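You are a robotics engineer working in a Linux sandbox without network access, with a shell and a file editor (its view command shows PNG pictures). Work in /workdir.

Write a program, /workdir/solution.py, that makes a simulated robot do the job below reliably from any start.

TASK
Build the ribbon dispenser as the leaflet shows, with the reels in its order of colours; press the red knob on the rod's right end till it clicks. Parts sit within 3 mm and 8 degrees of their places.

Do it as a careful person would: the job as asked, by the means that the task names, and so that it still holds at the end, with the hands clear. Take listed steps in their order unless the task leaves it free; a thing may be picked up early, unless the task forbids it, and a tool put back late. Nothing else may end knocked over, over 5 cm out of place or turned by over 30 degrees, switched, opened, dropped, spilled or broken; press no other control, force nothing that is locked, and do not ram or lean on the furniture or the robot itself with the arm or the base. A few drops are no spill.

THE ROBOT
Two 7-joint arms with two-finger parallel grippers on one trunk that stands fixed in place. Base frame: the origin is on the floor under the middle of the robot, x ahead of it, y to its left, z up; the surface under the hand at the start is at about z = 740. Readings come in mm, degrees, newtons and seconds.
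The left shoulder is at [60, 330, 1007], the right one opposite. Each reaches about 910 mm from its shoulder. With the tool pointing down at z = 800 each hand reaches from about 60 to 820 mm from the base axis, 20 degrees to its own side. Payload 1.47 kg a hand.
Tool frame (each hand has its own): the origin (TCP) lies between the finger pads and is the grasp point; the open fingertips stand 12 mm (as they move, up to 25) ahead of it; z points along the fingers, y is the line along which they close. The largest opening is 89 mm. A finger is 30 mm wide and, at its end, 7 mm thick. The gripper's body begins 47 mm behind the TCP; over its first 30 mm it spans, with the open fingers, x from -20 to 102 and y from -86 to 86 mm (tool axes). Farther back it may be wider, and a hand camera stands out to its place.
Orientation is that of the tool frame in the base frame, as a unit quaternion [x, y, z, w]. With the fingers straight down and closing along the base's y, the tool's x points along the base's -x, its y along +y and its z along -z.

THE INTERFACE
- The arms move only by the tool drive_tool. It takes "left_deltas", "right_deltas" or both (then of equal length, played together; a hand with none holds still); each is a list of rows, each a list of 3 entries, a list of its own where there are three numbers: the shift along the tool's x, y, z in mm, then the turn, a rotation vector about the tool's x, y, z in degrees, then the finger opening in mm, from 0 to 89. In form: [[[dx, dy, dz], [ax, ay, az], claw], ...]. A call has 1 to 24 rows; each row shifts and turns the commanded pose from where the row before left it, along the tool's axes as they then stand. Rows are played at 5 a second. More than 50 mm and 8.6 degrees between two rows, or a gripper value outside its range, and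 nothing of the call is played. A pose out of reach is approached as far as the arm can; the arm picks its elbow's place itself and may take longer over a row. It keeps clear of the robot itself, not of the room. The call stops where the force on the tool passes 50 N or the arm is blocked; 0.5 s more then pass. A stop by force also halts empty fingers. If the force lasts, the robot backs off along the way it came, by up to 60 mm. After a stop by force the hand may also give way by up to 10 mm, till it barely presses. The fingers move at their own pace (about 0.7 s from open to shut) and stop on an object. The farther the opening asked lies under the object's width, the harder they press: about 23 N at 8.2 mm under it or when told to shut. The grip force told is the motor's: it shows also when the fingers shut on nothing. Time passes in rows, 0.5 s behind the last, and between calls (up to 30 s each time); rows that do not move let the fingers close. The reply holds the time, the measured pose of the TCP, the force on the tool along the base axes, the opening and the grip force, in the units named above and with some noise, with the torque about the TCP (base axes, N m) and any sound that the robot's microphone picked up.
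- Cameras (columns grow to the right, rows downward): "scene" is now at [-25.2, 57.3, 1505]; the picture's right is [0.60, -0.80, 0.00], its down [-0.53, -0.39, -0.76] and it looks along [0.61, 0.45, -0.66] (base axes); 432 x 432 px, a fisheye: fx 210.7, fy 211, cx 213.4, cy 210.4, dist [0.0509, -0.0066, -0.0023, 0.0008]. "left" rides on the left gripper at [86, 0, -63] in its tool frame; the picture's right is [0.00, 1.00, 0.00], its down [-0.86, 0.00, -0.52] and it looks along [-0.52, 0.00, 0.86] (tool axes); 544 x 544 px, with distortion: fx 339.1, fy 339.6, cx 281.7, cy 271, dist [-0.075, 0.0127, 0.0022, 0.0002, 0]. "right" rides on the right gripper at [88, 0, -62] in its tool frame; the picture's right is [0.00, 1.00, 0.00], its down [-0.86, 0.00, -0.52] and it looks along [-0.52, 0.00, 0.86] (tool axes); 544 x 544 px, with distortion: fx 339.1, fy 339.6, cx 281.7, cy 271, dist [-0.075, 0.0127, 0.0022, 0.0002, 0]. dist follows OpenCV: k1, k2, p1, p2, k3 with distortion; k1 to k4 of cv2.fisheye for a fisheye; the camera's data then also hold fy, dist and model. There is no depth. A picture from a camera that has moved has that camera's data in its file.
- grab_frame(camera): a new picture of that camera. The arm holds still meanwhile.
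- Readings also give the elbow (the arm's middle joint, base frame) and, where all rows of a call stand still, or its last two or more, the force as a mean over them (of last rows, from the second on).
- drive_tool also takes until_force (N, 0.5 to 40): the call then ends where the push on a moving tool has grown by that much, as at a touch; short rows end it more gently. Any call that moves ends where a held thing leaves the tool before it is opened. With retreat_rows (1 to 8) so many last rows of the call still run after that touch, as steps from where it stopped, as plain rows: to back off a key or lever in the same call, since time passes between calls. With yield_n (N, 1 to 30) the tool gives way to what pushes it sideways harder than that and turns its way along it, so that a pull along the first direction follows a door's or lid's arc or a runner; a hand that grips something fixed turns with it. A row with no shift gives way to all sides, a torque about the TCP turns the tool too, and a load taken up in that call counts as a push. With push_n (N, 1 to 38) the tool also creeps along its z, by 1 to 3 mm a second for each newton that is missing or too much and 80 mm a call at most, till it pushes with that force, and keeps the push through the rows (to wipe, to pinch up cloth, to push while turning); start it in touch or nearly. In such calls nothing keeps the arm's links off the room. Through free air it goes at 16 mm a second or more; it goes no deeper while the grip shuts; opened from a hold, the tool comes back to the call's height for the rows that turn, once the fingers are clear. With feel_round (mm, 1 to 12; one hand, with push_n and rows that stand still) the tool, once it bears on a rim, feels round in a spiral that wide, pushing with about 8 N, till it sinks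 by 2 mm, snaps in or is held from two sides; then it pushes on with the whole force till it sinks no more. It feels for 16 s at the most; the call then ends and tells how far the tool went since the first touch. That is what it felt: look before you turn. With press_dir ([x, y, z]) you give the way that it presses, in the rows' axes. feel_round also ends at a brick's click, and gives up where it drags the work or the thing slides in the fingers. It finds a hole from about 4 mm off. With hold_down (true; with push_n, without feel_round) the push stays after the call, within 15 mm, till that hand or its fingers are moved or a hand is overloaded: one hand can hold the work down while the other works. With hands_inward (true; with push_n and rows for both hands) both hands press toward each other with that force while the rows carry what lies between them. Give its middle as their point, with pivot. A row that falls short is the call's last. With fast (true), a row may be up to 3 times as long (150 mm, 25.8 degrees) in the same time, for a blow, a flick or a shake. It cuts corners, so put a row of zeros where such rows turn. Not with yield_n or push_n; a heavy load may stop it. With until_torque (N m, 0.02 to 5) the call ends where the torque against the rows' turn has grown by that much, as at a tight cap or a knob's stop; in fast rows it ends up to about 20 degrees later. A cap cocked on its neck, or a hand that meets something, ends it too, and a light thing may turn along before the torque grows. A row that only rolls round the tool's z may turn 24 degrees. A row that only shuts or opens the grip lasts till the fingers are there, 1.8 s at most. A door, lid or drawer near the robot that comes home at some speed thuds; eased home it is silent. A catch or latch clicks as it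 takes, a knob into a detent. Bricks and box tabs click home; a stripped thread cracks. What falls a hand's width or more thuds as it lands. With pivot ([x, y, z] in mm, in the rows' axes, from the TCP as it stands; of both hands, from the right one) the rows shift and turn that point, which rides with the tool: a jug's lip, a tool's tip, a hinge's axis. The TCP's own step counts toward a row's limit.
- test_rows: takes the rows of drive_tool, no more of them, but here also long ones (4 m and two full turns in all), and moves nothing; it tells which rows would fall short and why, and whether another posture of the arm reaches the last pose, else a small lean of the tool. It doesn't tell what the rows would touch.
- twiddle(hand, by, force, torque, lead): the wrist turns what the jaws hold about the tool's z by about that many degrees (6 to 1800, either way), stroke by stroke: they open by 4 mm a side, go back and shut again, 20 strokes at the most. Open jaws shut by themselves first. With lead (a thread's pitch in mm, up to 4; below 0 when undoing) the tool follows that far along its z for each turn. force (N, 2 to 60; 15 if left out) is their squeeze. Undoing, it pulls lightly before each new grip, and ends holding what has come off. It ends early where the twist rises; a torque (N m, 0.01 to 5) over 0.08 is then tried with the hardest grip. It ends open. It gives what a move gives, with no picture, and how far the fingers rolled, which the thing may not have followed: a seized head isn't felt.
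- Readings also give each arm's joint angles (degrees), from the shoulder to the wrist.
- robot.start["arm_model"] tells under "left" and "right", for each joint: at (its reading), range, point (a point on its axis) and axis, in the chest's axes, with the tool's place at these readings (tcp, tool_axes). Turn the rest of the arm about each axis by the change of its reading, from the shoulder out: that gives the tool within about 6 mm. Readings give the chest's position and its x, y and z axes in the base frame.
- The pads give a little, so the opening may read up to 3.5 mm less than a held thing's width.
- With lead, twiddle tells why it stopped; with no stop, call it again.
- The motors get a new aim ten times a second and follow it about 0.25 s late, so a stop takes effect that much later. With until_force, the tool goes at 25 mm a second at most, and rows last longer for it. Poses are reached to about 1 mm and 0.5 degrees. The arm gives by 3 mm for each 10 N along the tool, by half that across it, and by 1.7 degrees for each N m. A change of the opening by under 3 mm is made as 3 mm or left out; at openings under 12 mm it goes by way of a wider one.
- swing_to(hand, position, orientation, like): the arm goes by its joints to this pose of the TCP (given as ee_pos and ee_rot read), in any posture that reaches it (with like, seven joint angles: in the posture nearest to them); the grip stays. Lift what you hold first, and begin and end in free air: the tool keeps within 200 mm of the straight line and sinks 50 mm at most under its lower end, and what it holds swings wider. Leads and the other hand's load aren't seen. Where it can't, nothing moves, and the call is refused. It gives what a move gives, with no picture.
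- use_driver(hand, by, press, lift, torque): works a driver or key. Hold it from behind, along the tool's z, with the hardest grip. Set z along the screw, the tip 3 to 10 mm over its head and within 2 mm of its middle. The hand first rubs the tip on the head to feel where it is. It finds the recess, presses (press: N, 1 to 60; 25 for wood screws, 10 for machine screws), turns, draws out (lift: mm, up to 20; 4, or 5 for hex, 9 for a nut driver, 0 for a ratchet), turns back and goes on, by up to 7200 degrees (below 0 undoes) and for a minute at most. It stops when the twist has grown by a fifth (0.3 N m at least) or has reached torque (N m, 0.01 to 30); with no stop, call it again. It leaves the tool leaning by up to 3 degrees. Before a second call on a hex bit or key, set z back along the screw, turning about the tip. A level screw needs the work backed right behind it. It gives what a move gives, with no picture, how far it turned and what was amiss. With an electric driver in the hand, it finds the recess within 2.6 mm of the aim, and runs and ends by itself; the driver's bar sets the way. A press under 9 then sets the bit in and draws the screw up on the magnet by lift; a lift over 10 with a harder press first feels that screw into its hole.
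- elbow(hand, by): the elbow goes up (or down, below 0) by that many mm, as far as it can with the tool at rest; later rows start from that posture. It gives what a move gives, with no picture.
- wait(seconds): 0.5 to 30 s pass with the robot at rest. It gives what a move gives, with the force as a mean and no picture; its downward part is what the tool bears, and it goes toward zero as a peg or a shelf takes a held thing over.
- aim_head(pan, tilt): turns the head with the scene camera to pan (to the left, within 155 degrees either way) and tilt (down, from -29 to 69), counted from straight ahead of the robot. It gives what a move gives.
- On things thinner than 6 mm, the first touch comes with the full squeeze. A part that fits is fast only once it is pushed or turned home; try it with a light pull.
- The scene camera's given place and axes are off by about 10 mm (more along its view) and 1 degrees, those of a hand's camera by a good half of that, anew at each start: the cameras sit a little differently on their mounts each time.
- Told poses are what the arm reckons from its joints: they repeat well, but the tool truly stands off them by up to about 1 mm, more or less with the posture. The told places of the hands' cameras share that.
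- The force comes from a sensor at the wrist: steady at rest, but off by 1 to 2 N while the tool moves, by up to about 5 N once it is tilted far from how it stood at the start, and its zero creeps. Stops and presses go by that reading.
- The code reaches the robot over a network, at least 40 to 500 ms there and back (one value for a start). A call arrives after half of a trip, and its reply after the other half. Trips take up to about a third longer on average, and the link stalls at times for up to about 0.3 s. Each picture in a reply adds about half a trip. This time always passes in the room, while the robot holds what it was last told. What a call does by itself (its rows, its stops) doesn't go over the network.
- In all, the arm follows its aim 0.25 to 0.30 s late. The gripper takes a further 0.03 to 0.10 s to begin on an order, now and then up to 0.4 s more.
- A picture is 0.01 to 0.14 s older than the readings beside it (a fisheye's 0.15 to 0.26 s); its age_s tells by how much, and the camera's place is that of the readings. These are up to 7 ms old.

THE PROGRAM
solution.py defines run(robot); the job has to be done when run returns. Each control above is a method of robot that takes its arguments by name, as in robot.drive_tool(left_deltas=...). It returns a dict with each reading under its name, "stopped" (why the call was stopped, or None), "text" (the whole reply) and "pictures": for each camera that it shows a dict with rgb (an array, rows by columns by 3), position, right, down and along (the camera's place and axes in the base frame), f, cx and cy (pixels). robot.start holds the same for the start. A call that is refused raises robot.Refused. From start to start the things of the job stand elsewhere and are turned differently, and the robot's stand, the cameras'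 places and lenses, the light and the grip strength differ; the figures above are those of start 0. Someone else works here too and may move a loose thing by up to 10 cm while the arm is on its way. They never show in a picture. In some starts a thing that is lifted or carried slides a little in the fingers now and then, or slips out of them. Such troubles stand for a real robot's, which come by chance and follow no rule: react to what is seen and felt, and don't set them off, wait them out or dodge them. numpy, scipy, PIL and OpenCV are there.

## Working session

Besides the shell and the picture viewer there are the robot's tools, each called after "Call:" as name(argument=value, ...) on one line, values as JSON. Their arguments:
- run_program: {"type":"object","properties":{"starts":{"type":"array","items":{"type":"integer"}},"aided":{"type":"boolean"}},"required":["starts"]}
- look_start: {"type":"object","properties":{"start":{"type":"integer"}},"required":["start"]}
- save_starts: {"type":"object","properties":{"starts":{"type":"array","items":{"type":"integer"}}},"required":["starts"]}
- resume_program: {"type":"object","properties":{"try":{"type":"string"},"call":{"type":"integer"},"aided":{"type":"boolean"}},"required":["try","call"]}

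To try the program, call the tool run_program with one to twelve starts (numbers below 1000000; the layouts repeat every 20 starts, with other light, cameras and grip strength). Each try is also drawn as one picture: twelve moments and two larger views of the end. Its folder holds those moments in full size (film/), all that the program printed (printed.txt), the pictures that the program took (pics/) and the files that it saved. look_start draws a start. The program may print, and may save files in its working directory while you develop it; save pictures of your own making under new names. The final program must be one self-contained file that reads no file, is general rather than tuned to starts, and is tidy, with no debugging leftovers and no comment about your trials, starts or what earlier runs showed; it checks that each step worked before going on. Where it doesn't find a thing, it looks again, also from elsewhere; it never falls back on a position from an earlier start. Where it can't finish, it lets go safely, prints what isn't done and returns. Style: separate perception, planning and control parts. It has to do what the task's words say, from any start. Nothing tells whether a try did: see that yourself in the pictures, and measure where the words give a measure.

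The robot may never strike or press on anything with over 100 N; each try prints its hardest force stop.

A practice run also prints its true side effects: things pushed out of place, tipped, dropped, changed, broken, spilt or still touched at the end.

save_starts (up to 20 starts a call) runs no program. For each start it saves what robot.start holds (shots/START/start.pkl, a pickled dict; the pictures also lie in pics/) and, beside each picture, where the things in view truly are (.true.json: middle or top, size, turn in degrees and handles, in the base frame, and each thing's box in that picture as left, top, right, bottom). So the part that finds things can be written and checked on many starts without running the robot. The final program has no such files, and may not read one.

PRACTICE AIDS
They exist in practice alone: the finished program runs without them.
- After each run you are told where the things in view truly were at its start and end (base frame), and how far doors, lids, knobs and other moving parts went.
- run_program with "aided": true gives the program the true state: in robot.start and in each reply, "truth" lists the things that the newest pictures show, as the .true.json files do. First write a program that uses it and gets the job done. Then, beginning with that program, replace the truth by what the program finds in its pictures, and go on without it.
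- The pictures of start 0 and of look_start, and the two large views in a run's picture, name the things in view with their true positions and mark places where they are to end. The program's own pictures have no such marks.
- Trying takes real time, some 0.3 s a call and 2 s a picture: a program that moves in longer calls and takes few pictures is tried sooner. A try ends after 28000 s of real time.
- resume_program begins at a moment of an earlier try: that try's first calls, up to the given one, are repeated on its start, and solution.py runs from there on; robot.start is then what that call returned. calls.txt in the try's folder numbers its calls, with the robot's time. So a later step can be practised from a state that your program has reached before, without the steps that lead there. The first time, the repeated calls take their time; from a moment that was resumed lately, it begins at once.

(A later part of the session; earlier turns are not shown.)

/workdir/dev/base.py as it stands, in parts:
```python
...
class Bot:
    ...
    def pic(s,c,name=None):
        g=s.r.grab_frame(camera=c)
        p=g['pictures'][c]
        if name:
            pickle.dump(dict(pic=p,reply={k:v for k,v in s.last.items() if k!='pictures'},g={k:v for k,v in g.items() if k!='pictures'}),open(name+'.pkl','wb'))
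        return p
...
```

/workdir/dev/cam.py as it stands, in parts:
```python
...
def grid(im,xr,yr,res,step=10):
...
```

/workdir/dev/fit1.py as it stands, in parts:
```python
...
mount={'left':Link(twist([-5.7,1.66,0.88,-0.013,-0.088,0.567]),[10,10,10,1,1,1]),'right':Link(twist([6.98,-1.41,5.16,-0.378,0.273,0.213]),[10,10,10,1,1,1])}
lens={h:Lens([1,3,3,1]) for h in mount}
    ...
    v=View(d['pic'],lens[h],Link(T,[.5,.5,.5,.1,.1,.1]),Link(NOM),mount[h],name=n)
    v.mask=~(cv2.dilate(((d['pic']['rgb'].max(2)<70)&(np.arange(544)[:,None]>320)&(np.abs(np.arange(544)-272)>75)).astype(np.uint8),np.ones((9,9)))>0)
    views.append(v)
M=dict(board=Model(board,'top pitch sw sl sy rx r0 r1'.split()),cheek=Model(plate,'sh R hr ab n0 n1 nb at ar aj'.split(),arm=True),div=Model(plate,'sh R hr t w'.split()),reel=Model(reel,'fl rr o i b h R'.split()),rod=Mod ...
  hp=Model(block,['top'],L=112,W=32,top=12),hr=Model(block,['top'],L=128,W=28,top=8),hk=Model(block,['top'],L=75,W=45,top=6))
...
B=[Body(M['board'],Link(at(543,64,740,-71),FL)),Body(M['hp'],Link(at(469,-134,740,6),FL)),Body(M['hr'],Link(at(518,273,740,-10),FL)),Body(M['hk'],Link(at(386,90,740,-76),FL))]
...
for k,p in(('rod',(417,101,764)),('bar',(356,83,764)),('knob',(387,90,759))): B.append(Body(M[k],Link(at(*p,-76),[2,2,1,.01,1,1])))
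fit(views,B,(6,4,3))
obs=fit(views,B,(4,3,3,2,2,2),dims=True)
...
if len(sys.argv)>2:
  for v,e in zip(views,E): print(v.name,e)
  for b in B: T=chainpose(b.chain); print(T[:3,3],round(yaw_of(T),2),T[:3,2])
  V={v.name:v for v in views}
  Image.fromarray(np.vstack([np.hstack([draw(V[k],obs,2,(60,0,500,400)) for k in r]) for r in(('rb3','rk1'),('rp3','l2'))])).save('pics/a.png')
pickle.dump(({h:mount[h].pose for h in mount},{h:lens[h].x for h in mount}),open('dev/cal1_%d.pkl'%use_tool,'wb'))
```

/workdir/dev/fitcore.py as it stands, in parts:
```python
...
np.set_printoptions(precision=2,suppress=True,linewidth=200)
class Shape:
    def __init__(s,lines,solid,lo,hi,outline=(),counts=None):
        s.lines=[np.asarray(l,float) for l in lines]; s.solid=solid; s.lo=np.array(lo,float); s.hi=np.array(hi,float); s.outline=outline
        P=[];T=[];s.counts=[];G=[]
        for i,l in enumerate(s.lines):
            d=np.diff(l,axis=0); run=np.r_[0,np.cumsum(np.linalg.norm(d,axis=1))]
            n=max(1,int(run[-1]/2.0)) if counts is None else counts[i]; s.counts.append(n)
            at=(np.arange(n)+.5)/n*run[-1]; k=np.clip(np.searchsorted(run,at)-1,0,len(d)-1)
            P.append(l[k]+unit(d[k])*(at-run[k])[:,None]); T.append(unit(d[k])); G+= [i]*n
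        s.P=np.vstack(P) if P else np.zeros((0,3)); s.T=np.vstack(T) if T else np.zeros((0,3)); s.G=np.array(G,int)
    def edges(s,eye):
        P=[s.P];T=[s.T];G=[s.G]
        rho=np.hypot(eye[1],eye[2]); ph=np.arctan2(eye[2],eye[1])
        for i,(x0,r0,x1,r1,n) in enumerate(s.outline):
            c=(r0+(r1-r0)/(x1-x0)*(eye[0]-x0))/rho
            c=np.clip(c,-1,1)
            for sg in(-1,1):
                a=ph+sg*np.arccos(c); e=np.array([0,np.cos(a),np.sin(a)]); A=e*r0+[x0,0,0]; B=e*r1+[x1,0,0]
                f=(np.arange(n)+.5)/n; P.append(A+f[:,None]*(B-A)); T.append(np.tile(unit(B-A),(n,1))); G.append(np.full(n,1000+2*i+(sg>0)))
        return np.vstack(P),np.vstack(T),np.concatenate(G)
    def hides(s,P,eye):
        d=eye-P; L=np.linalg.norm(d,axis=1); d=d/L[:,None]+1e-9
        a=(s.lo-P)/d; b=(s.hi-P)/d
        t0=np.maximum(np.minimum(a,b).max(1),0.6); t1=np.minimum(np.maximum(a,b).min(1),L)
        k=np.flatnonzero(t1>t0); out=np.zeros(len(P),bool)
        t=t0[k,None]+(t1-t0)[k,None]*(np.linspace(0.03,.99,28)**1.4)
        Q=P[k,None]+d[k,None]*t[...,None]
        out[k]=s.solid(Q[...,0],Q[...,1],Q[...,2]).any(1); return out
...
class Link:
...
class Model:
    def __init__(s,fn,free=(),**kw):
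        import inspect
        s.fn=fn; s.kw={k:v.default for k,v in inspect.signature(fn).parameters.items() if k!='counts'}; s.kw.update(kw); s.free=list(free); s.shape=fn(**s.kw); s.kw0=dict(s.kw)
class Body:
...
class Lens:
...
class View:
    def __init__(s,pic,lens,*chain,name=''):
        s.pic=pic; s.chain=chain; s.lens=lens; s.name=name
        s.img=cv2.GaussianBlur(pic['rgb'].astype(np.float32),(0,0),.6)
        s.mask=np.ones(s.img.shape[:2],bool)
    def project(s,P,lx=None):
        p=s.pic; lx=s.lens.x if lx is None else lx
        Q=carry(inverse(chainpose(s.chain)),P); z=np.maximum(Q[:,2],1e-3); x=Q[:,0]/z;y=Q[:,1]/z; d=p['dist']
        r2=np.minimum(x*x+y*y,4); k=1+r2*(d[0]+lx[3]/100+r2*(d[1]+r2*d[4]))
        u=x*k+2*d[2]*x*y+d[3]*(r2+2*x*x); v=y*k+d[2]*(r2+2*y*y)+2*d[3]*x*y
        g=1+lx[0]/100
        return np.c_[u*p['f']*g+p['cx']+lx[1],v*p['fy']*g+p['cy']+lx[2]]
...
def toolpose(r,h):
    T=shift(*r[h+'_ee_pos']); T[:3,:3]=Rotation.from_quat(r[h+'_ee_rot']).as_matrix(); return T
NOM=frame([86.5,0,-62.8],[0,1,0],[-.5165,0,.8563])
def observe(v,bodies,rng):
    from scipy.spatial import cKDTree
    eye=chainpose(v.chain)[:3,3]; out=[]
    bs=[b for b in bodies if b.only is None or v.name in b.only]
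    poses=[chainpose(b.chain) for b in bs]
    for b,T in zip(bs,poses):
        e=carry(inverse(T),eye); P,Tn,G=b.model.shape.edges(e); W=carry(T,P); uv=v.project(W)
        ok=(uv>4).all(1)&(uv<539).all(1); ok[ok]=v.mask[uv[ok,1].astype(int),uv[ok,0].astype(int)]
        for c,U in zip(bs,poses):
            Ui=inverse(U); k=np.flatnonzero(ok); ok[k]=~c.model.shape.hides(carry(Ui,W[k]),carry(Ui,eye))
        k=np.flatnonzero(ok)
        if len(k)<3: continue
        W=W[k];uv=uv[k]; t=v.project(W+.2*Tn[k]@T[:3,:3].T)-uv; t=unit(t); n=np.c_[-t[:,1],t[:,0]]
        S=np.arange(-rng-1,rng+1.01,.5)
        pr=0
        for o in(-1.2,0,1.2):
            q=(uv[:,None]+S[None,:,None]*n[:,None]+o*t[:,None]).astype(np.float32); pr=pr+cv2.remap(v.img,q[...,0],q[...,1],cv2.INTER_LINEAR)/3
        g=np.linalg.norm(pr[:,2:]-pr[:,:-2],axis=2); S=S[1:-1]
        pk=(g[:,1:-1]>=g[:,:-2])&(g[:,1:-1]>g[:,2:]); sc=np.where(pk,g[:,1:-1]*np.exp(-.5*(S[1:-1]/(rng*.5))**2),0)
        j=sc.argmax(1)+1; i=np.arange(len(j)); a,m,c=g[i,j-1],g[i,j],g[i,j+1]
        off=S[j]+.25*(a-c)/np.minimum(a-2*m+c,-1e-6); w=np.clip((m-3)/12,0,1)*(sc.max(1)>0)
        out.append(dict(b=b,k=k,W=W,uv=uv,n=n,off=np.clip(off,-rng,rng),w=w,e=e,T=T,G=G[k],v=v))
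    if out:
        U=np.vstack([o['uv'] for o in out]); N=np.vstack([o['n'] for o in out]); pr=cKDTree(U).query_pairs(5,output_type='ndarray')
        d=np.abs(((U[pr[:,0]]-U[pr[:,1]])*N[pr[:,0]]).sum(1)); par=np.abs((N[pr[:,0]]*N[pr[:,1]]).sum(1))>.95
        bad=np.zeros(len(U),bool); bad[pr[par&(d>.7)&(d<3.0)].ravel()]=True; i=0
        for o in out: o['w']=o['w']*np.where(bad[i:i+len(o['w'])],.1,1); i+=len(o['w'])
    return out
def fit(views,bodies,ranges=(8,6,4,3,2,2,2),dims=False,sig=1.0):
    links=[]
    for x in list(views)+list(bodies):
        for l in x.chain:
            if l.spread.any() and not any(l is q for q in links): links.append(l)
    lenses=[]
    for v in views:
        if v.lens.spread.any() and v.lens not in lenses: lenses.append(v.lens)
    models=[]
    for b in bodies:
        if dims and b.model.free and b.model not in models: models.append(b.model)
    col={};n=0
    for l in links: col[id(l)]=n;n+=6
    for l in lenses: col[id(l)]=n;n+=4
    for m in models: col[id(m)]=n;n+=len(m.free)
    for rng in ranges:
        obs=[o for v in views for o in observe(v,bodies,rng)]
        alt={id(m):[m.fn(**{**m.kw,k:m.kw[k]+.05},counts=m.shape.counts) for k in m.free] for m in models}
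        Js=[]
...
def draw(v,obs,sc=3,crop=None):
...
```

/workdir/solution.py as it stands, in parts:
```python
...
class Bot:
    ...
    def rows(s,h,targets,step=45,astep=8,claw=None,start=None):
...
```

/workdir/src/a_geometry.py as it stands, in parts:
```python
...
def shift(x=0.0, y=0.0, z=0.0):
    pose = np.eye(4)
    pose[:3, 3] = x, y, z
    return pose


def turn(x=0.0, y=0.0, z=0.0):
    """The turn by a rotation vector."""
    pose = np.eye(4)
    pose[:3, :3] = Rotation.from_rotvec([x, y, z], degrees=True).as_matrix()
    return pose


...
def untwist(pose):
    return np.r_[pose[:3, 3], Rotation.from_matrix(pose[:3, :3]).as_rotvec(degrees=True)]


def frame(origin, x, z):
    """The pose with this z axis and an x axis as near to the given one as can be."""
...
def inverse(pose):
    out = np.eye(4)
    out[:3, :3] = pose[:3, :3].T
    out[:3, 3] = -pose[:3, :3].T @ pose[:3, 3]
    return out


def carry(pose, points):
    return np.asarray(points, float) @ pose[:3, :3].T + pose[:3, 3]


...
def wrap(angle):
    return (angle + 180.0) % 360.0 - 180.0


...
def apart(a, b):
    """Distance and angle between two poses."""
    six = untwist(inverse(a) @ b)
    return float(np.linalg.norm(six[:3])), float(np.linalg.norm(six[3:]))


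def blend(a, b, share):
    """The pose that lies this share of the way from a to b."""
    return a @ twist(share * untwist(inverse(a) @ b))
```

View /workdir/pics/a.png

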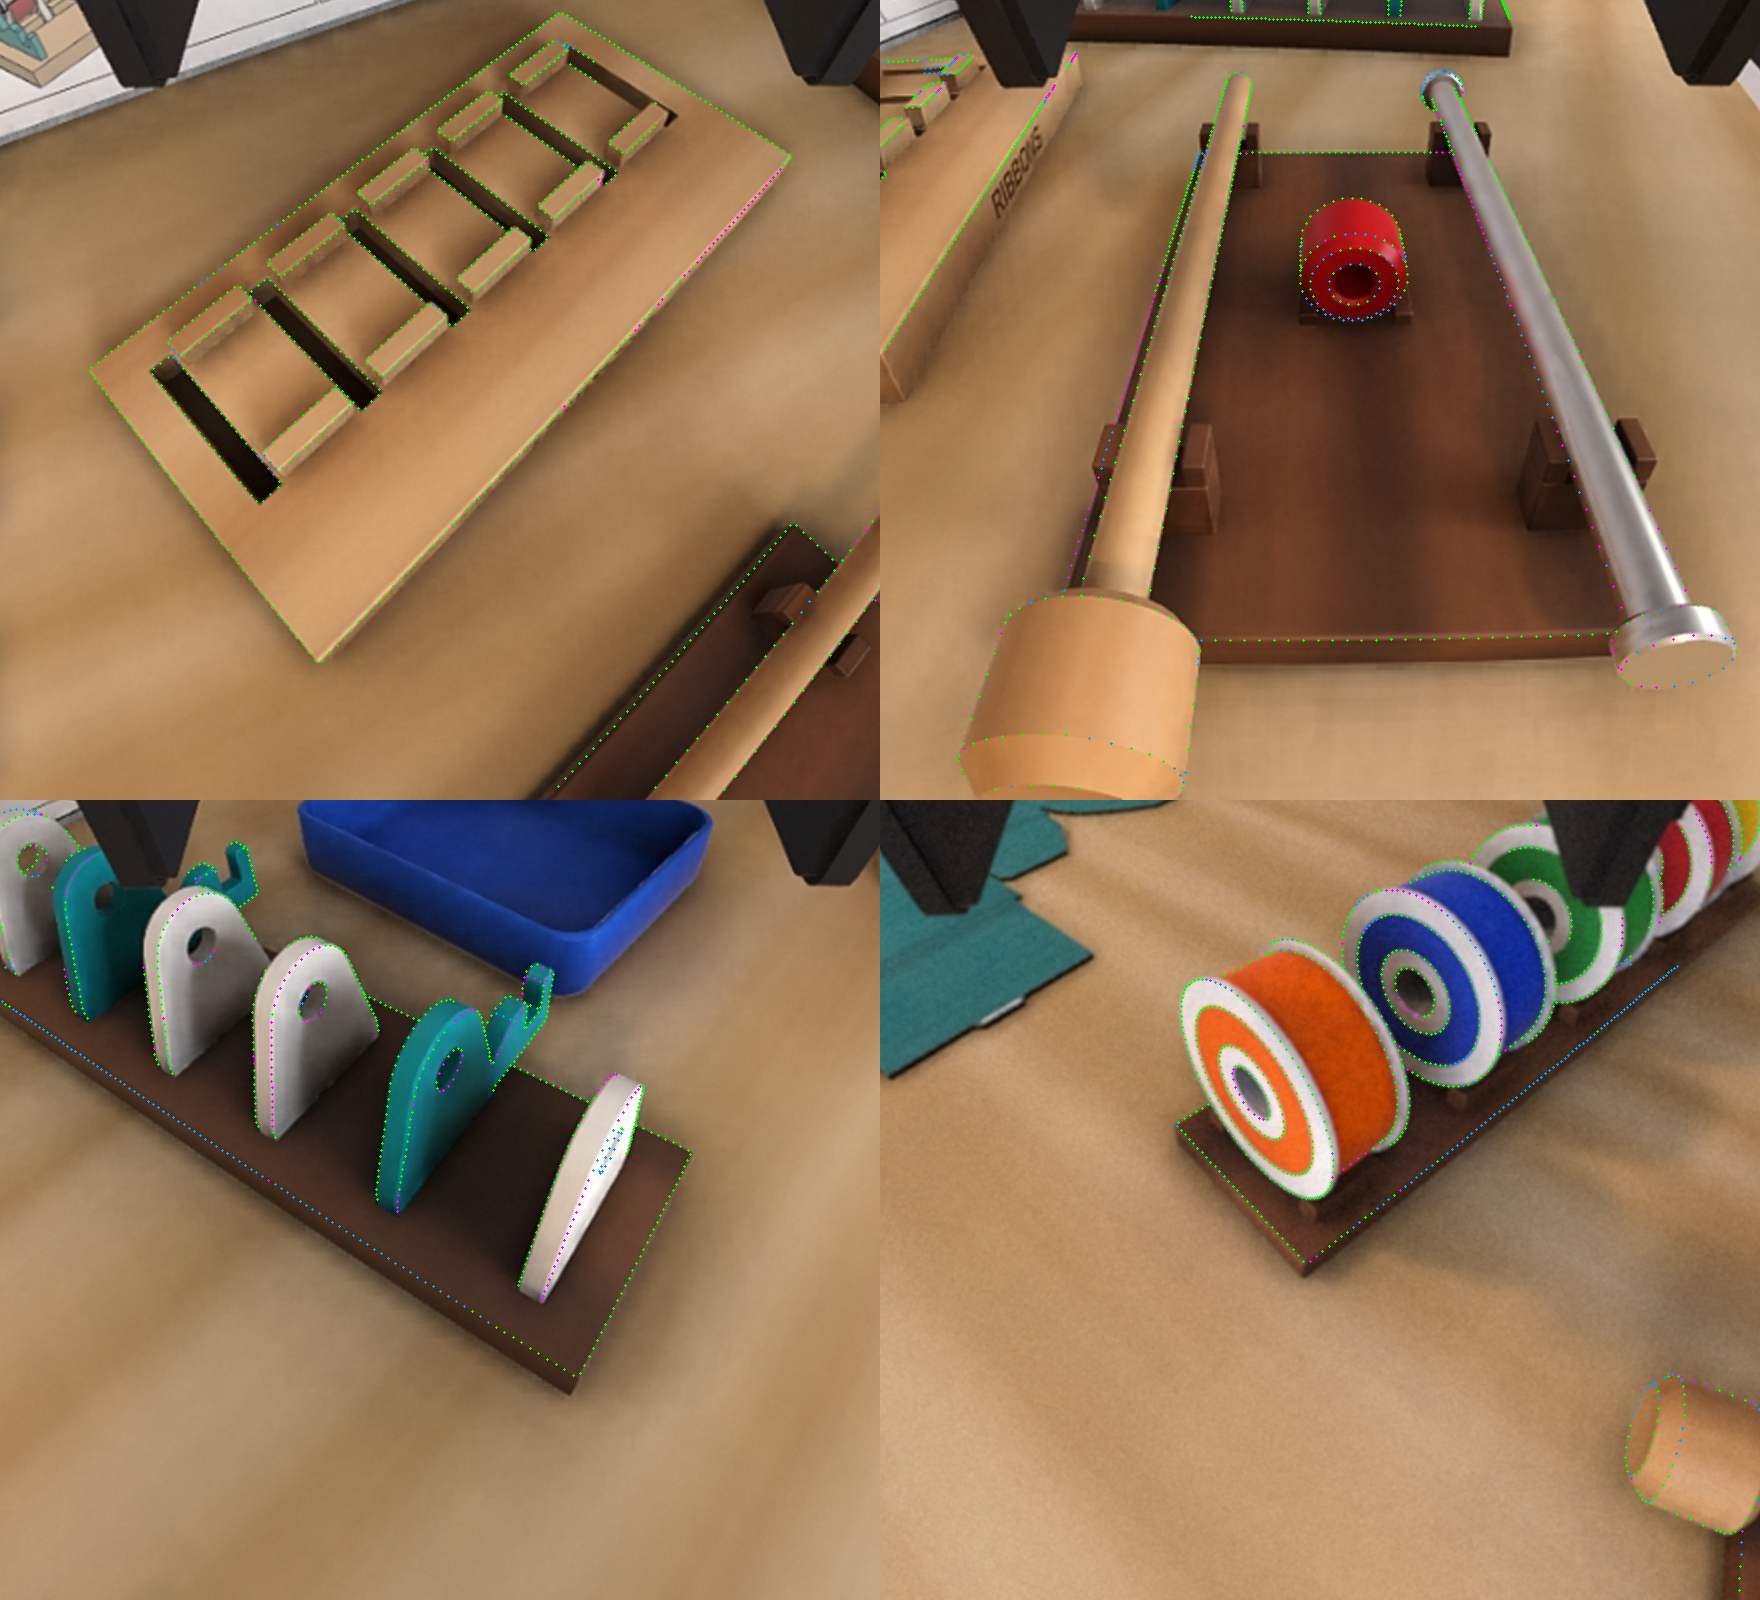

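```bash
cd /workdir && cat > dev/fit2.py <<'EOF'
exec(open('/workdir/dev/fitcore.py').read())
sys.path.insert(0,'dev'); from cam import grid
mo,le=pickle.load(open('dev/cal1_1.pkl','rb'))
def mk(f,h):
    d=pickle.load(open(f,'rb')); L=Lens(); L.x=le[h]
    v=View(d['pic'],L,Link(toolpose(d['reply'],h)),Link(NOM),Link(mo[h])); v.reply=d['reply']; return v
def o(v,F,xr,yr,res,gamma=.55):
    X,Y=np.meshgrid(np.arange(xr[0],xr[1],res),np.arange(yr[1],yr[0],-res))
    uv=v.project(carry(F,np.stack([X,Y,0*X],-1).reshape(-1,3))).reshape(X.shape+(2,)).astype(np.float32)
    im=cv2.remap(v.pic['rgb'],uv[...,0],uv[...,1],cv2.INTER_CUBIC)
    return grid((255*(im/255)**gamma).astype(np.uint8),xr,yr,res)
if __name__=='__main__':
    ims=[]
    for w in(89,22):
        v=mk(f'runs/006_start1/g{w}_r.pkl','right'); T=toolpose(v.reply,'right')
        ims.append(o(v,T@frame([15,0,0],[0,1,0],[1,0,0]),(-70,70),(-50,35),.17))
    row=[]
    for w in(0,89):
        v=mk(f'runs/006_start1/g{w}_l.pkl','left'); T=toolpose(v.reply,'right')
        row.append(o(v,T@frame([-15,0,0],[0,1,0],[1,0,0]),(-100,100),(-170,40),.2429))
    a=np.hstack(ims); b=np.hstack(row); b=cv2.resize(b,(a.shape[1],b.shape[0]))
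    Image.fromarray(np.vstack([a,b])).save('pics/a.png')
EOF
python3 dev/fit2.py
```

```text
(no output)
```

View /workdir/pics/a.png

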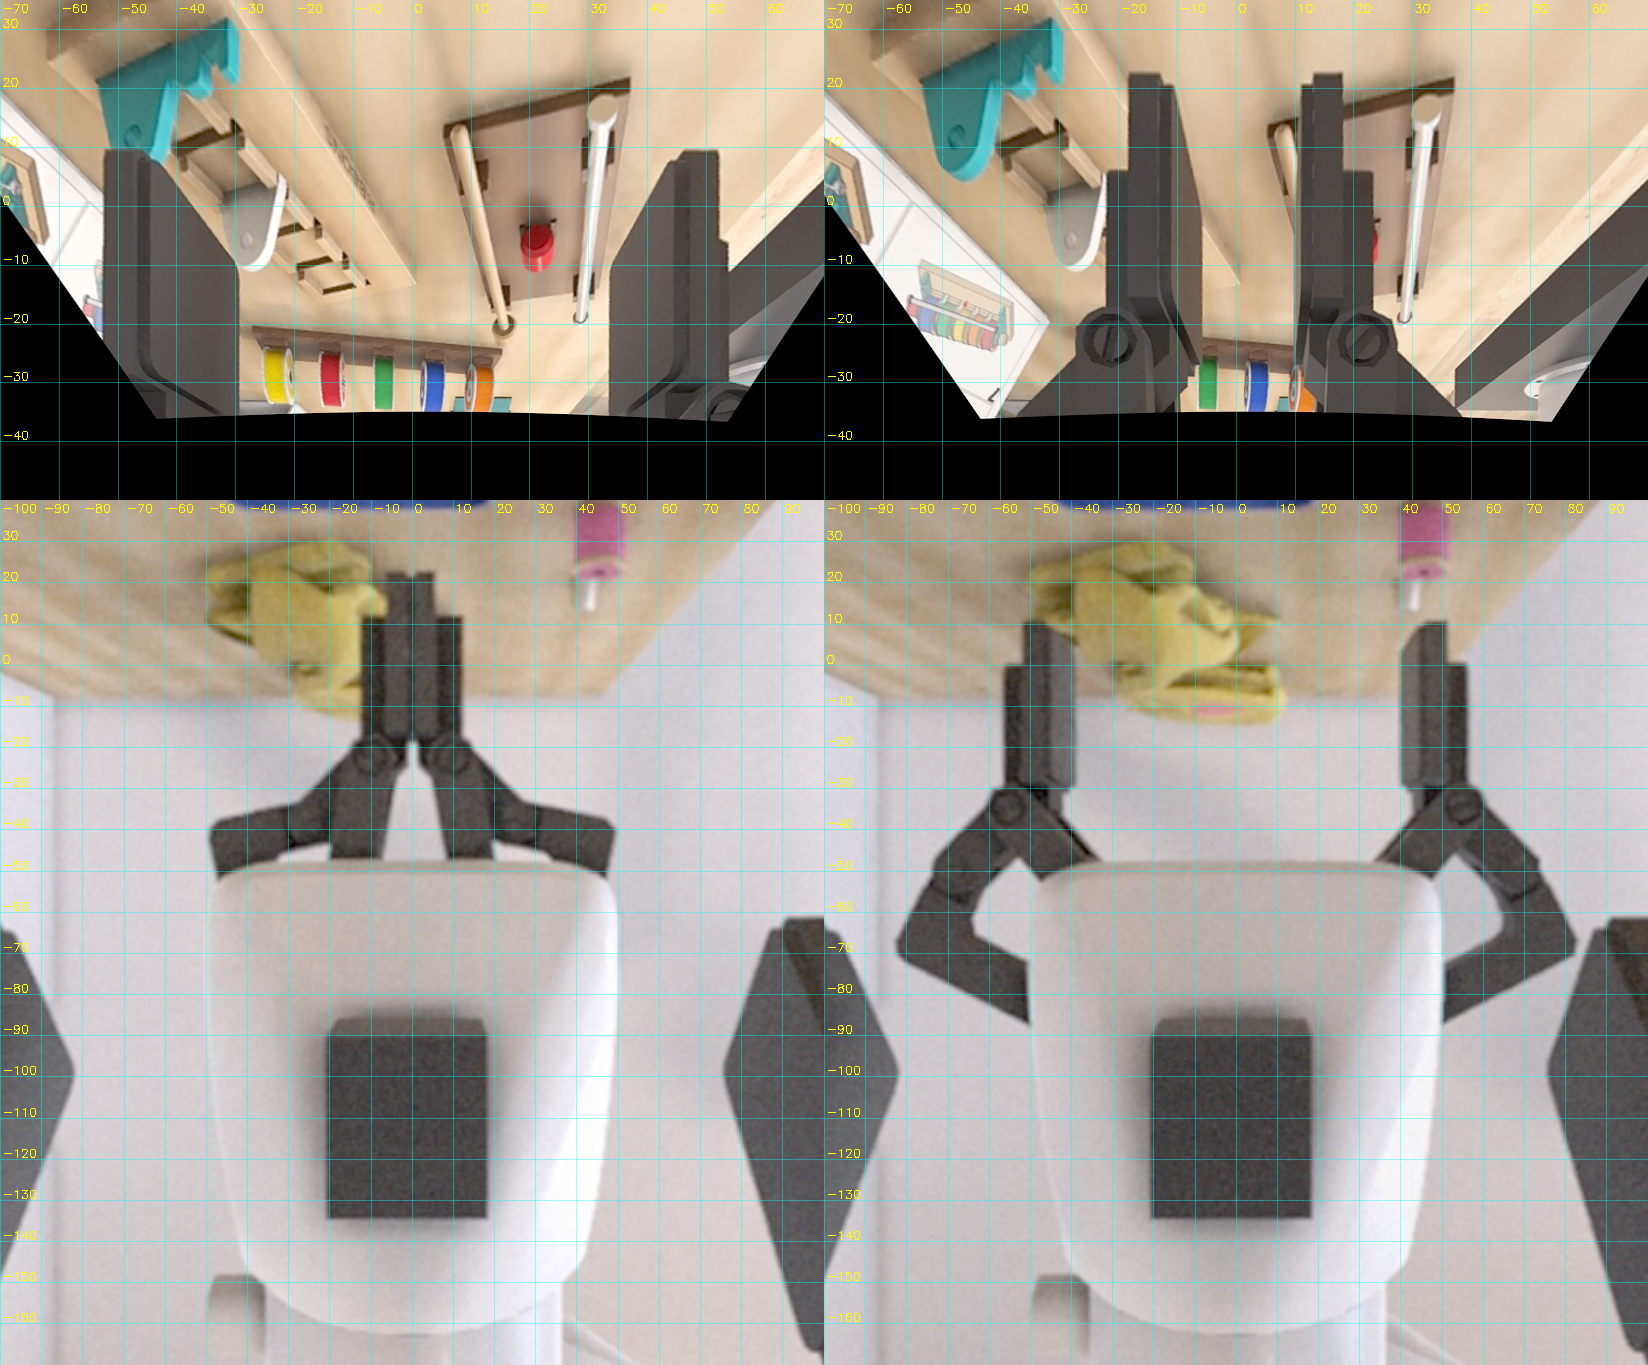

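```bash
cd /workdir && cat >> dev/fitcore.py <<'EOF'
def finger(s=1,a=15.5,i0=0.,pt=-1.5,ao=15.5,o=7,tp=0.,tb=0.,counts=None):
    # own frame: tip at z = 0, gripping face at y = 0
    lines=[[(-a,s*i0,pt-4),(-a,s*i0,-34)],[(-a+4,s*i0,pt),(a-4,s*i0,pt)],[(ao,s*o,-4),(ao,s*o,-16)],[(ao-2,s*2.8,tp),(ao-2,s*6.3,tp)]]
    lo,hi=sorted((s*.3,s*6.7))
    return Shape(lines,lambda x,y,z:z<-1,[-14,lo,-42],[14,hi,-2],counts=counts)
def tipz(w): return np.sqrt(55**2-(w/2-8.9)**2)-30.9
def shell(w):
    k=tipz(w)
    def solid(x,y,z):
        y=np.abs(y)-w/2
        return ((np.abs(x)<12)&(y>.5)&(y<12.5)&(z<k-10))|((np.abs(x)<17)&(y>0.5)&(y<17+(k-41-z)*1.6)&(z<k-39))|((np.abs(x)<22)&(z<-46))
    return Shape([],solid,[-22,-90,-100],[22,90,k-10])
class Fixed:
    free=()
    def __init__(s,sh): s.shape=sh
EOF
python3 - <<'EOF'
s=open('/workdir/dev/fitcore.py').read()
s=s.replace("s.img=cv2.GaussianBlur(pic['rgb'].astype(np.float32),(0,0),.6)","s.img=cv2.GaussianBlur(255*(pic['rgb'].astype(np.float32)/255)**GAMMA,(0,0),.6)")
s=s.replace("g=np.linalg.norm(pr[:,2:]-pr[:,:-2],axis=2); S=S[1:-1]","g=np.linalg.norm(pr[:,2:]-pr[:,:-2],axis=2); S=S[1:-1]; e_=255*(np.maximum(pr,0)/255)**(1/GAMMA); g2=np.linalg.norm(e_[:,2:]-e_[:,:-2],axis=2)")
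s=s.replace("w=np.clip((m-3)/12,0,1)","w=np.clip((g2[i,j]-3)/12,0,1)")
s=s.replace("class Shape:","import os\nGAMMA=float(os.environ.get('GAMMA',1))\nclass Shape:")
open('/workdir/dev/fitcore.py','w').write(s)
s=open('/workdir/dev/fit1.py').read()
s=s.replace("M=dict(board","MF={s:Model(finger,'a i0 pt o tp'.split(),s=s) for s in(-1,1)}\nM=dict(board")
s=s.replace("'top pitch sw sl sy rx r0 r1'.split())","'top pitch sw sl sy rx r0 r1 L W'.split(),top=14,sy=11)").replace("arm=True)","arm=True,sh=14,ab=10.5,n0=37.4,n1=46.6,at=29,ar=30)").replace("'sh R hr t w'.split())","'sh R hr t w'.split(),sh=14)").replace("tc tr h'.split())","tc tr h'.split(),c1=.01,q1=11,tc=2.75,tr=1.8)").replace("top=12)","top=14)").replace("top=6)","top=8)")
s=s.replace("    v.mask=~","    v.w=d['reply'][h+'_gripper_width']\n    v.mask_=~")
s=s.replace("fit(views,B,(6,4,3))","""for v in views:
    B.append(Body(Fixed(shell(v.w)),v.chain[0],only=[v.name]))
    for s in(-1,1): B.append(Body(MF[s],v.chain[0],Link(shift(0,s*v.w/2,tipz(v.w))),only=[v.name]))
M.update(f1=MF[1],f2=MF[-1])
fit(views,B,(6,4,3),dims=True)""")
s=s[:s.index("  for v,e in zip(views,E)")]+"""  V={v.name:v for v in views}
  for k in('rb0','rb3','rk0','l4','l7'): V[k].pic['rgb']=(255*(V[k].pic['rgb']/255)**.6).astype(np.uint8)
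  Image.fromarray(np.vstack([draw(V[k],obs,3,(0,330,544,544)) for k in('rb3','l4')])).save('pics/a.png')
pickle.dump(({h:mount[h].pose for h in mount},{h:lens[h].x for h in mount}),open('dev/cal2_%d.pkl'%use_tool,'wb'))
"""
open('/workdir/dev/fit3.py','w').write(s)
EOF
GAMMA=2.2 python3 dev/fit3.py 1;GAMMA=1.5 python3 dev/fit3.py 1; GAMMA=1 python3 dev/fit3.py 1 v
```

```text
Traceback (most recent call last):
  File "/workdir/dev/fit3.py", line 13, in <module>
    MF={s:Model(finger,'a i0 pt o tp'.split(),s=s) for s in(-1,1)}
          ~~~~~^^^^^^^^^^^^^^^^^^^^^^^^^^^^^^^^^^^
TypeError: Model.__init__() got multiple values for argument 's'
Traceback (most recent call last):
  File "/workdir/dev/fit3.py", line 13, in <module>
    MF={s:Model(finger,'a i0 pt o tp'.split(),s=s) for s in(-1,1)}
          ~~~~~^^^^^^^^^^^^^^^^^^^^^^^^^^^^^^^^^^^
TypeError: Model.__init__() got multiple values for argument 's'
Traceback (most recent call last):
  File "/workdir/dev/fit3.py", line 13, in <module>
    MF={s:Model(finger,'a i0 pt o tp'.split(),s=s) for s in(-1,1)}
          ~~~~~^^^^^^^^^^^^^^^^^^^^^^^^^^^^^^^^^^^
TypeError: Model.__init__() got multiple values for argument 's'
```

View /workdir/pics/a.png

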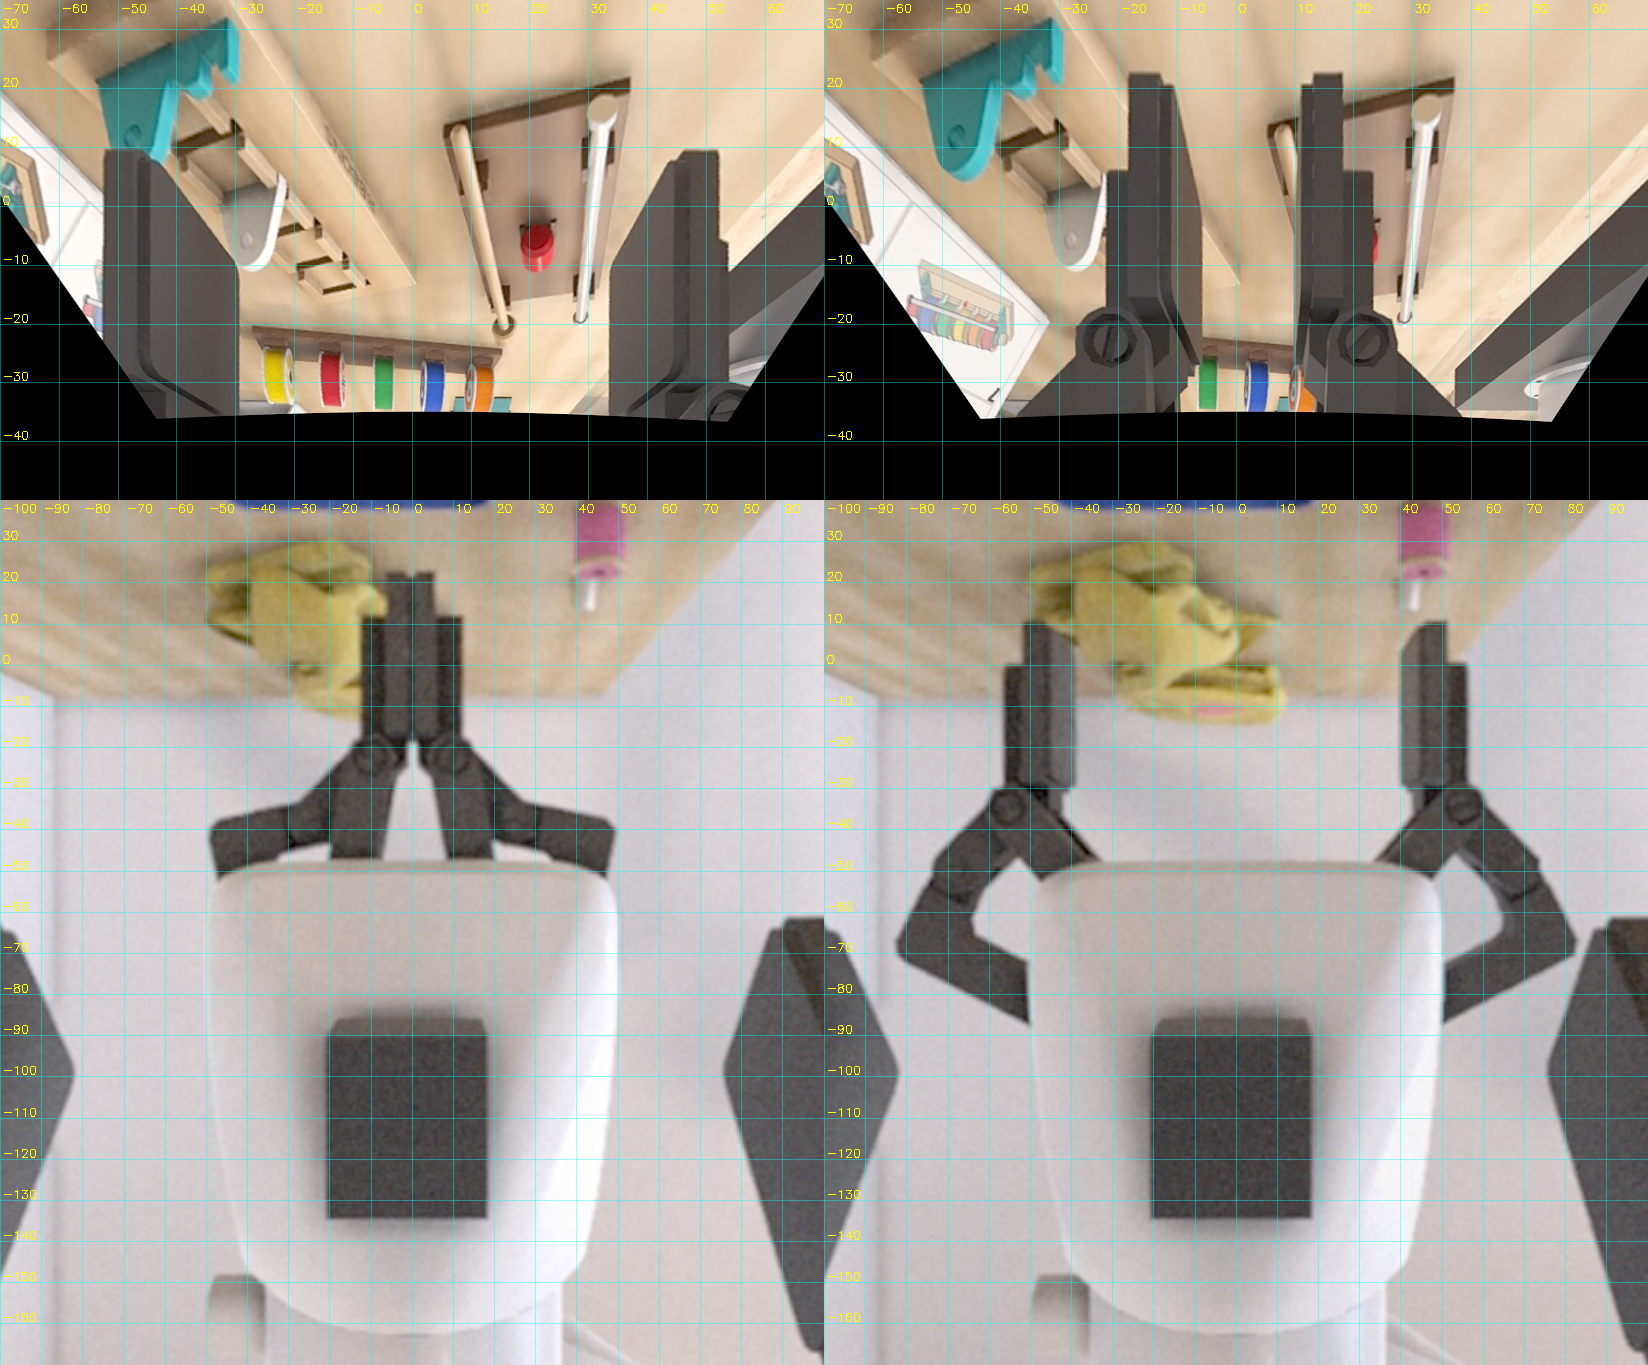

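```bash
cd /workdir && sed -i 's/    def __init__(s,fn,free=(),\*\*kw):/    def __init__(s,fn,free=(),\/,**kw):/' dev/fitcore.py && GAMMA=2.2 python3 dev/fit3.py 1;GAMMA=1.5 python3 dev/fit3.py 1; GAMMA=1 python3 dev/fit3.py 1 v
```

```text
n 48541 med 0.173 inl 0.9
n 48522 med 0.156 inl 0.907
left [-5.41  2.02 -0.46 -0.12 -0.27  0.76] [ 0.22 -0.23  0.45 -0.06]
right [ 7.08 -1.36  4.28 -0.22  0.32  0.28] [-0.18 -0.34 -1.61  0.01]
board {'top': 13.91, 'pitch': 31.11, 'sw': 3.48, 'sl': 22.58, 'sy': 11.01, 'rx': 10.92, 'r0': 16.03, 'r1': 22.06, 'L': 92.16, 'W': 45.09}
cheek {'sh': 13.68, 'R': 14.08, 'hr': 5.23, 'ab': 10.87, 'n0': 37.26, 'n1': 46.62, 'nb': 18.96, 'at': 29.53, 'ar': 29.31, 'aj': 21.83}
div {'sh': 13.88, 'R': 14.1, 'hr': 5.11, 't': 2.77, 'w': 21.9}
reel {'fl': 1.37, 'rr': 26.51, 'o': 22.06, 'i': 11.88, 'b': 7.11, 'h': 11.09, 'R': 28.13}
rod {'r': 4.01, 'R': 11.01, 'hl': 16.1, 'c0': 3.08, 'q0': 8.03, 'c1': -0.01, 'q1': 11.03, 'tc': 2.51, 'tr': 1.94, 'h': 96.7}
knob {'h': 9.44, 'R': 11.07, 'c0': 1.83, 'q0': 8.93, 'c1': 2.99, 'q1': 7.99, 'b': 5.2}
bar {'h': 86.44, 'r': 3.34, 'R': 6.06, 'f': 3.14}
hp {'top': 14.03}
hr {'top': 8.03}
hk {'top': 8.4}
f1 {'a': 15.86, 'i0': 0.8, 'pt': -0.64, 'o': 7.82, 'tp': 0.14}
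f2 {'a': 16.06, 'i0': 0.8, 'pt': -0.25, 'o': 7.7, 'tp': 0.28}
rms [0.37 0.43 0.39 0.1  0.07 0.04]
n 48443 med 0.174 inl 0.898
n 48520 med 0.156 inl 0.904
left [-5.42  1.96 -0.37 -0.11 -0.26  0.75] [ 0.16 -0.09  0.32 -0.05]
right [ 7.07 -1.36  4.38 -0.22  0.32  0.28] [-0.22 -0.36 -1.64  0.02]
board {'top': 13.91, 'pitch': 31.11, 'sw': 3.4, 'sl': 22.5, 'sy': 11.02, 'rx': 10.97, 'r0': 16.0, 'r1': 22.08, 'L': 92.2, 'W': 45.11}
cheek {'sh': 13.9, 'R': 14.03, 'hr': 5.14, 'ab': 10.82, 'n0': 37.3, 'n1': 46.58, 'nb': 19.08, 'at': 29.44, 'ar': 29.33, 'aj': 21.83}
div {'sh': 13.9, 'R': 14.12, 'hr': 5.05, 't': 2.83, 'w': 21.93}
reel {'fl': 1.52, 'rr': 26.44, 'o': 21.92, 'i': 12.01, 'b': 7.01, 'h': 11.12, 'R': 28.19}
rod {'r': 4.05, 'R': 10.99, 'hl': 16.14, 'c0': 3.11, 'q0': 7.97, 'c1': -0.01, 'q1': 11.0, 'tc': 2.59, 'tr': 1.93, 'h': 96.71}
knob {'h': 9.5, 'R': 11.11, 'c0': 1.96, 'q0': 8.9, 'c1': 3.0, 'q1': 7.98, 'b': 5.22}
bar {'h': 86.49, 'r': 3.42, 'R': 5.99, 'f': 3.27}
hp {'top': 13.99}
hr {'top': 7.92}
hk {'top': 8.29}
f1 {'a': 15.41, 'i0': 0.64, 'pt': -0.92, 'o': 7.77, 'tp': 0.11}
f2 {'a': 16.45, 'i0': 1.02, 'pt': 0.03, 'o': 7.64, 'tp': 0.26}
rms [0.37 0.43 0.39 0.1  0.07 0.05]
n 48829 med 0.189 inl 0.888
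n 48792 med 0.17 inl 0.897
left [-5.39  1.9  -0.34 -0.11 -0.23  0.74] [ 0.14  0.12  0.2  -0.03]
right [ 7.08 -1.36  4.43 -0.24  0.33  0.28] [-0.24 -0.29 -1.49  0.01]
board {'top': 13.91, 'pitch': 31.11, 'sw': 3.33, 'sl': 22.44, 'sy': 11.02, 'rx': 11.01, 'r0': 15.97, 'r1': 22.11, 'L': 92.23, 'W': 45.13}
cheek {'sh': 14.11, 'R': 13.96, 'hr': 5.11, 'ab': 10.77, 'n0': 37.32, 'n1': 46.52, 'nb': 19.17, 'at': 29.27, 'ar': 29.4, 'aj': 21.89}
div {'sh': 13.93, 'R': 14.15, 'hr': 5.01, 't': 2.88, 'w': 21.95}
reel {'fl': 1.7, 'rr': 26.36, 'o': 21.78, 'i': 12.15, 'b': 6.92, 'h': 11.16, 'R': 28.23}
rod {'r': 4.09, 'R': 10.98, 'hl': 16.15, 'c0': 3.13, 'q0': 7.92, 'c1': -0.0, 'q1': 10.97, 'tc': 2.59, 'tr': 1.85, 'h': 96.71}
knob {'h': 9.54, 'R': 11.12, 'c0': 2.06, 'q0': 8.88, 'c1': 3.0, 'q1': 7.94, 'b': 5.14}
bar {'h': 86.67, 'r': 3.8, 'R': 6.22, 'f': 3.51}
hp {'top': 13.96}
hr {'top': 7.88}
hk {'top': 8.18}
f1 {'a': 14.97, 'i0': 0.51, 'pt': -1.21, 'o': 7.75, 'tp': 0.08}
f2 {'a': 16.68, 'i0': 1.16, 'pt': 0.21, 'o': 7.59, 'tp': 0.22}
rms [0.35 0.43 0.38 0.1  0.07 0.05]
```

```bash
cd /workdir && cat > dev/ctl0.py <<'EOF'
HANDS = ("left", "right")
SHOULDER = {"left": np.array([60.0, 330.0, 1007.0]), "right": np.array([60.0, -330.0, 1007.0])}
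SIDE = {"left": 1.0, "right": -1.0}
OPEN = 89.0
FINGERS_DOWN = turn(y=180)
CAMERA_MOUNT = frame([86.5, 0.0, -62.8], [0, 1, 0], [-0.5165, 0.0, 0.8563])
def heading(tool):
    x, y, z, w = Rotation.from_matrix(tool[:3, :3] @ FINGERS_DOWN[:3, :3]).as_quat()
    return wrap(2 * np.degrees(np.arctan2(z, w)))
def bearing(hand, point):
    offset = point - SHOULDER[hand]
    return np.degrees(np.arctan2(offset[1], offset[0]))
def winding(hand, tool):
    return (SIDE[hand] * (heading(tool) - bearing(hand, tool[:3, 3]))) % 360.0
def looking_at(point, distance, yaw, pitch):
    tool = turn(z=yaw) @ turn(y=31.1 - pitch) @ FINGERS_DOWN
    camera = tool @ CAMERA_MOUNT
    return shift(*(np.asarray(point) - distance * camera[:3, 2] - camera[:3, 3])) @ tool
class Arms:
    def __init__(s, robot):
        s.robot=robot; s.reading=robot.start; s.aim={h:s.pose(h) for h in HANDS}; s.opening={h:OPEN for h in HANDS}
    def pose(s,h):
        T=shift(*s.reading[h+'_ee_pos']); T[:3,:3]=Rotation.from_quat(s.reading[h+'_ee_rot']).as_matrix(); return T
    def wound(s,h):
        w=winding(h,s.aim[h]); j=s.reading[h+'_joint angles'][6]+180
        return w+360*np.round((j-w)/360)
    def track(s,h,goals,step=40,astep=8):
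        a=s.aim[h]; w=s.wound(h); out=[]
        for b in goals:
            w2=winding(h,b)
            if abs(wrap(w2-w))<20: w2=w+wrap(w2-w)
            spin=SIDE[h]*(w2-w)+bearing(h,b[:3,3])-bearing(h,a[:3,3]); ya=heading(a)
            la=turn(z=-ya)@shift(*-a[:3,3])@a; lb=turn(z=-ya-spin)@shift(*-b[:3,3])@b
            n=max(1,int(np.ceil(max(np.linalg.norm(b[:3,3]-a[:3,3])/step,(abs(spin)+apart(la,lb)[1])/astep))))
            for i in range(1,n+1): f=i/n; out.append(shift(*(a[:3,3]*(1-f)+b[:3,3]*f))@turn(z=ya+spin*f)@blend(la,lb,f))
            a=b; w=w2
        return out
    def play(s,tracks,still=0,**kw):
        n=max(map(len,tracks.values()))+still; rows={}
        for h,t in tracks.items():
            t=[s.aim[h]]+t; t=t+[t[-1]]*(n+1-len(t)); d=[untwist(inverse(a)@b) for a,b in zip(t,t[1:])]
            rows[h]=[[x[:3].tolist(),x[3:].tolist(),float(s.opening[h])] for x in d]; s.aim[h]=t[-1]
        for i in range(0,n,24):
            s.reading=s.robot.drive_tool(**{h+'_deltas':r[i:i+24] for h,r in rows.items()},**kw)
            if s.reading['stopped']: print('stopped',s.reading['stopped']); break
        for h in tracks:
            d,a=apart(s.aim[h],s.pose(h))
            if s.reading['stopped'] or d>3 or a>2: print('off',h,d,a); s.aim[h]=s.pose(h)
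    def go(s,still=0,step=40,astep=8,opts={},**goals): s.play({h:s.track(h,g if isinstance(g,list) else [g],step,astep) for h,g in goals.items()},still,**opts)
    def pic(s,h,name):
        import pickle
        g=s.robot.grab_frame(camera=h)
        pickle.dump(dict(pic=g['pictures'][h],hand=h,truth=g.get('truth'),reply={k:v for k,v in s.reading.items() if k!='pictures'}),open(name+'.pkl','wb'))
EOF
cat src/a_geometry.py dev/ctl0.py > solution.py; cat >> solution.py <<'EOF'
def run(robot):
    A=Arms(robot)
    V=[(([520,230,740],440,12,17),([520,-120,740],440,-3,17)),
       (([680,260,740],440,15,30),([680,-60,740],400,0,30)),
       (([450,330,740],330,60,15),([450,20,740],320,-25,15)),
       (([480,100,740],280,35,25),([450,-260,740],300,-70,15))]
    for i,(l,r) in enumerate(V):
        A.go(left=looking_at(*l),right=looking_at(*r),still=2)
        print(i,A.reading['t'],A.reading['left_joint angles'],A.reading['right_joint angles'],round(A.wound('left')-180),round(A.wound('right')-180))
        A.pic('left',f'l{i}'); A.pic('right',f'r{i}')
EOF
```

```text
(no output)
```

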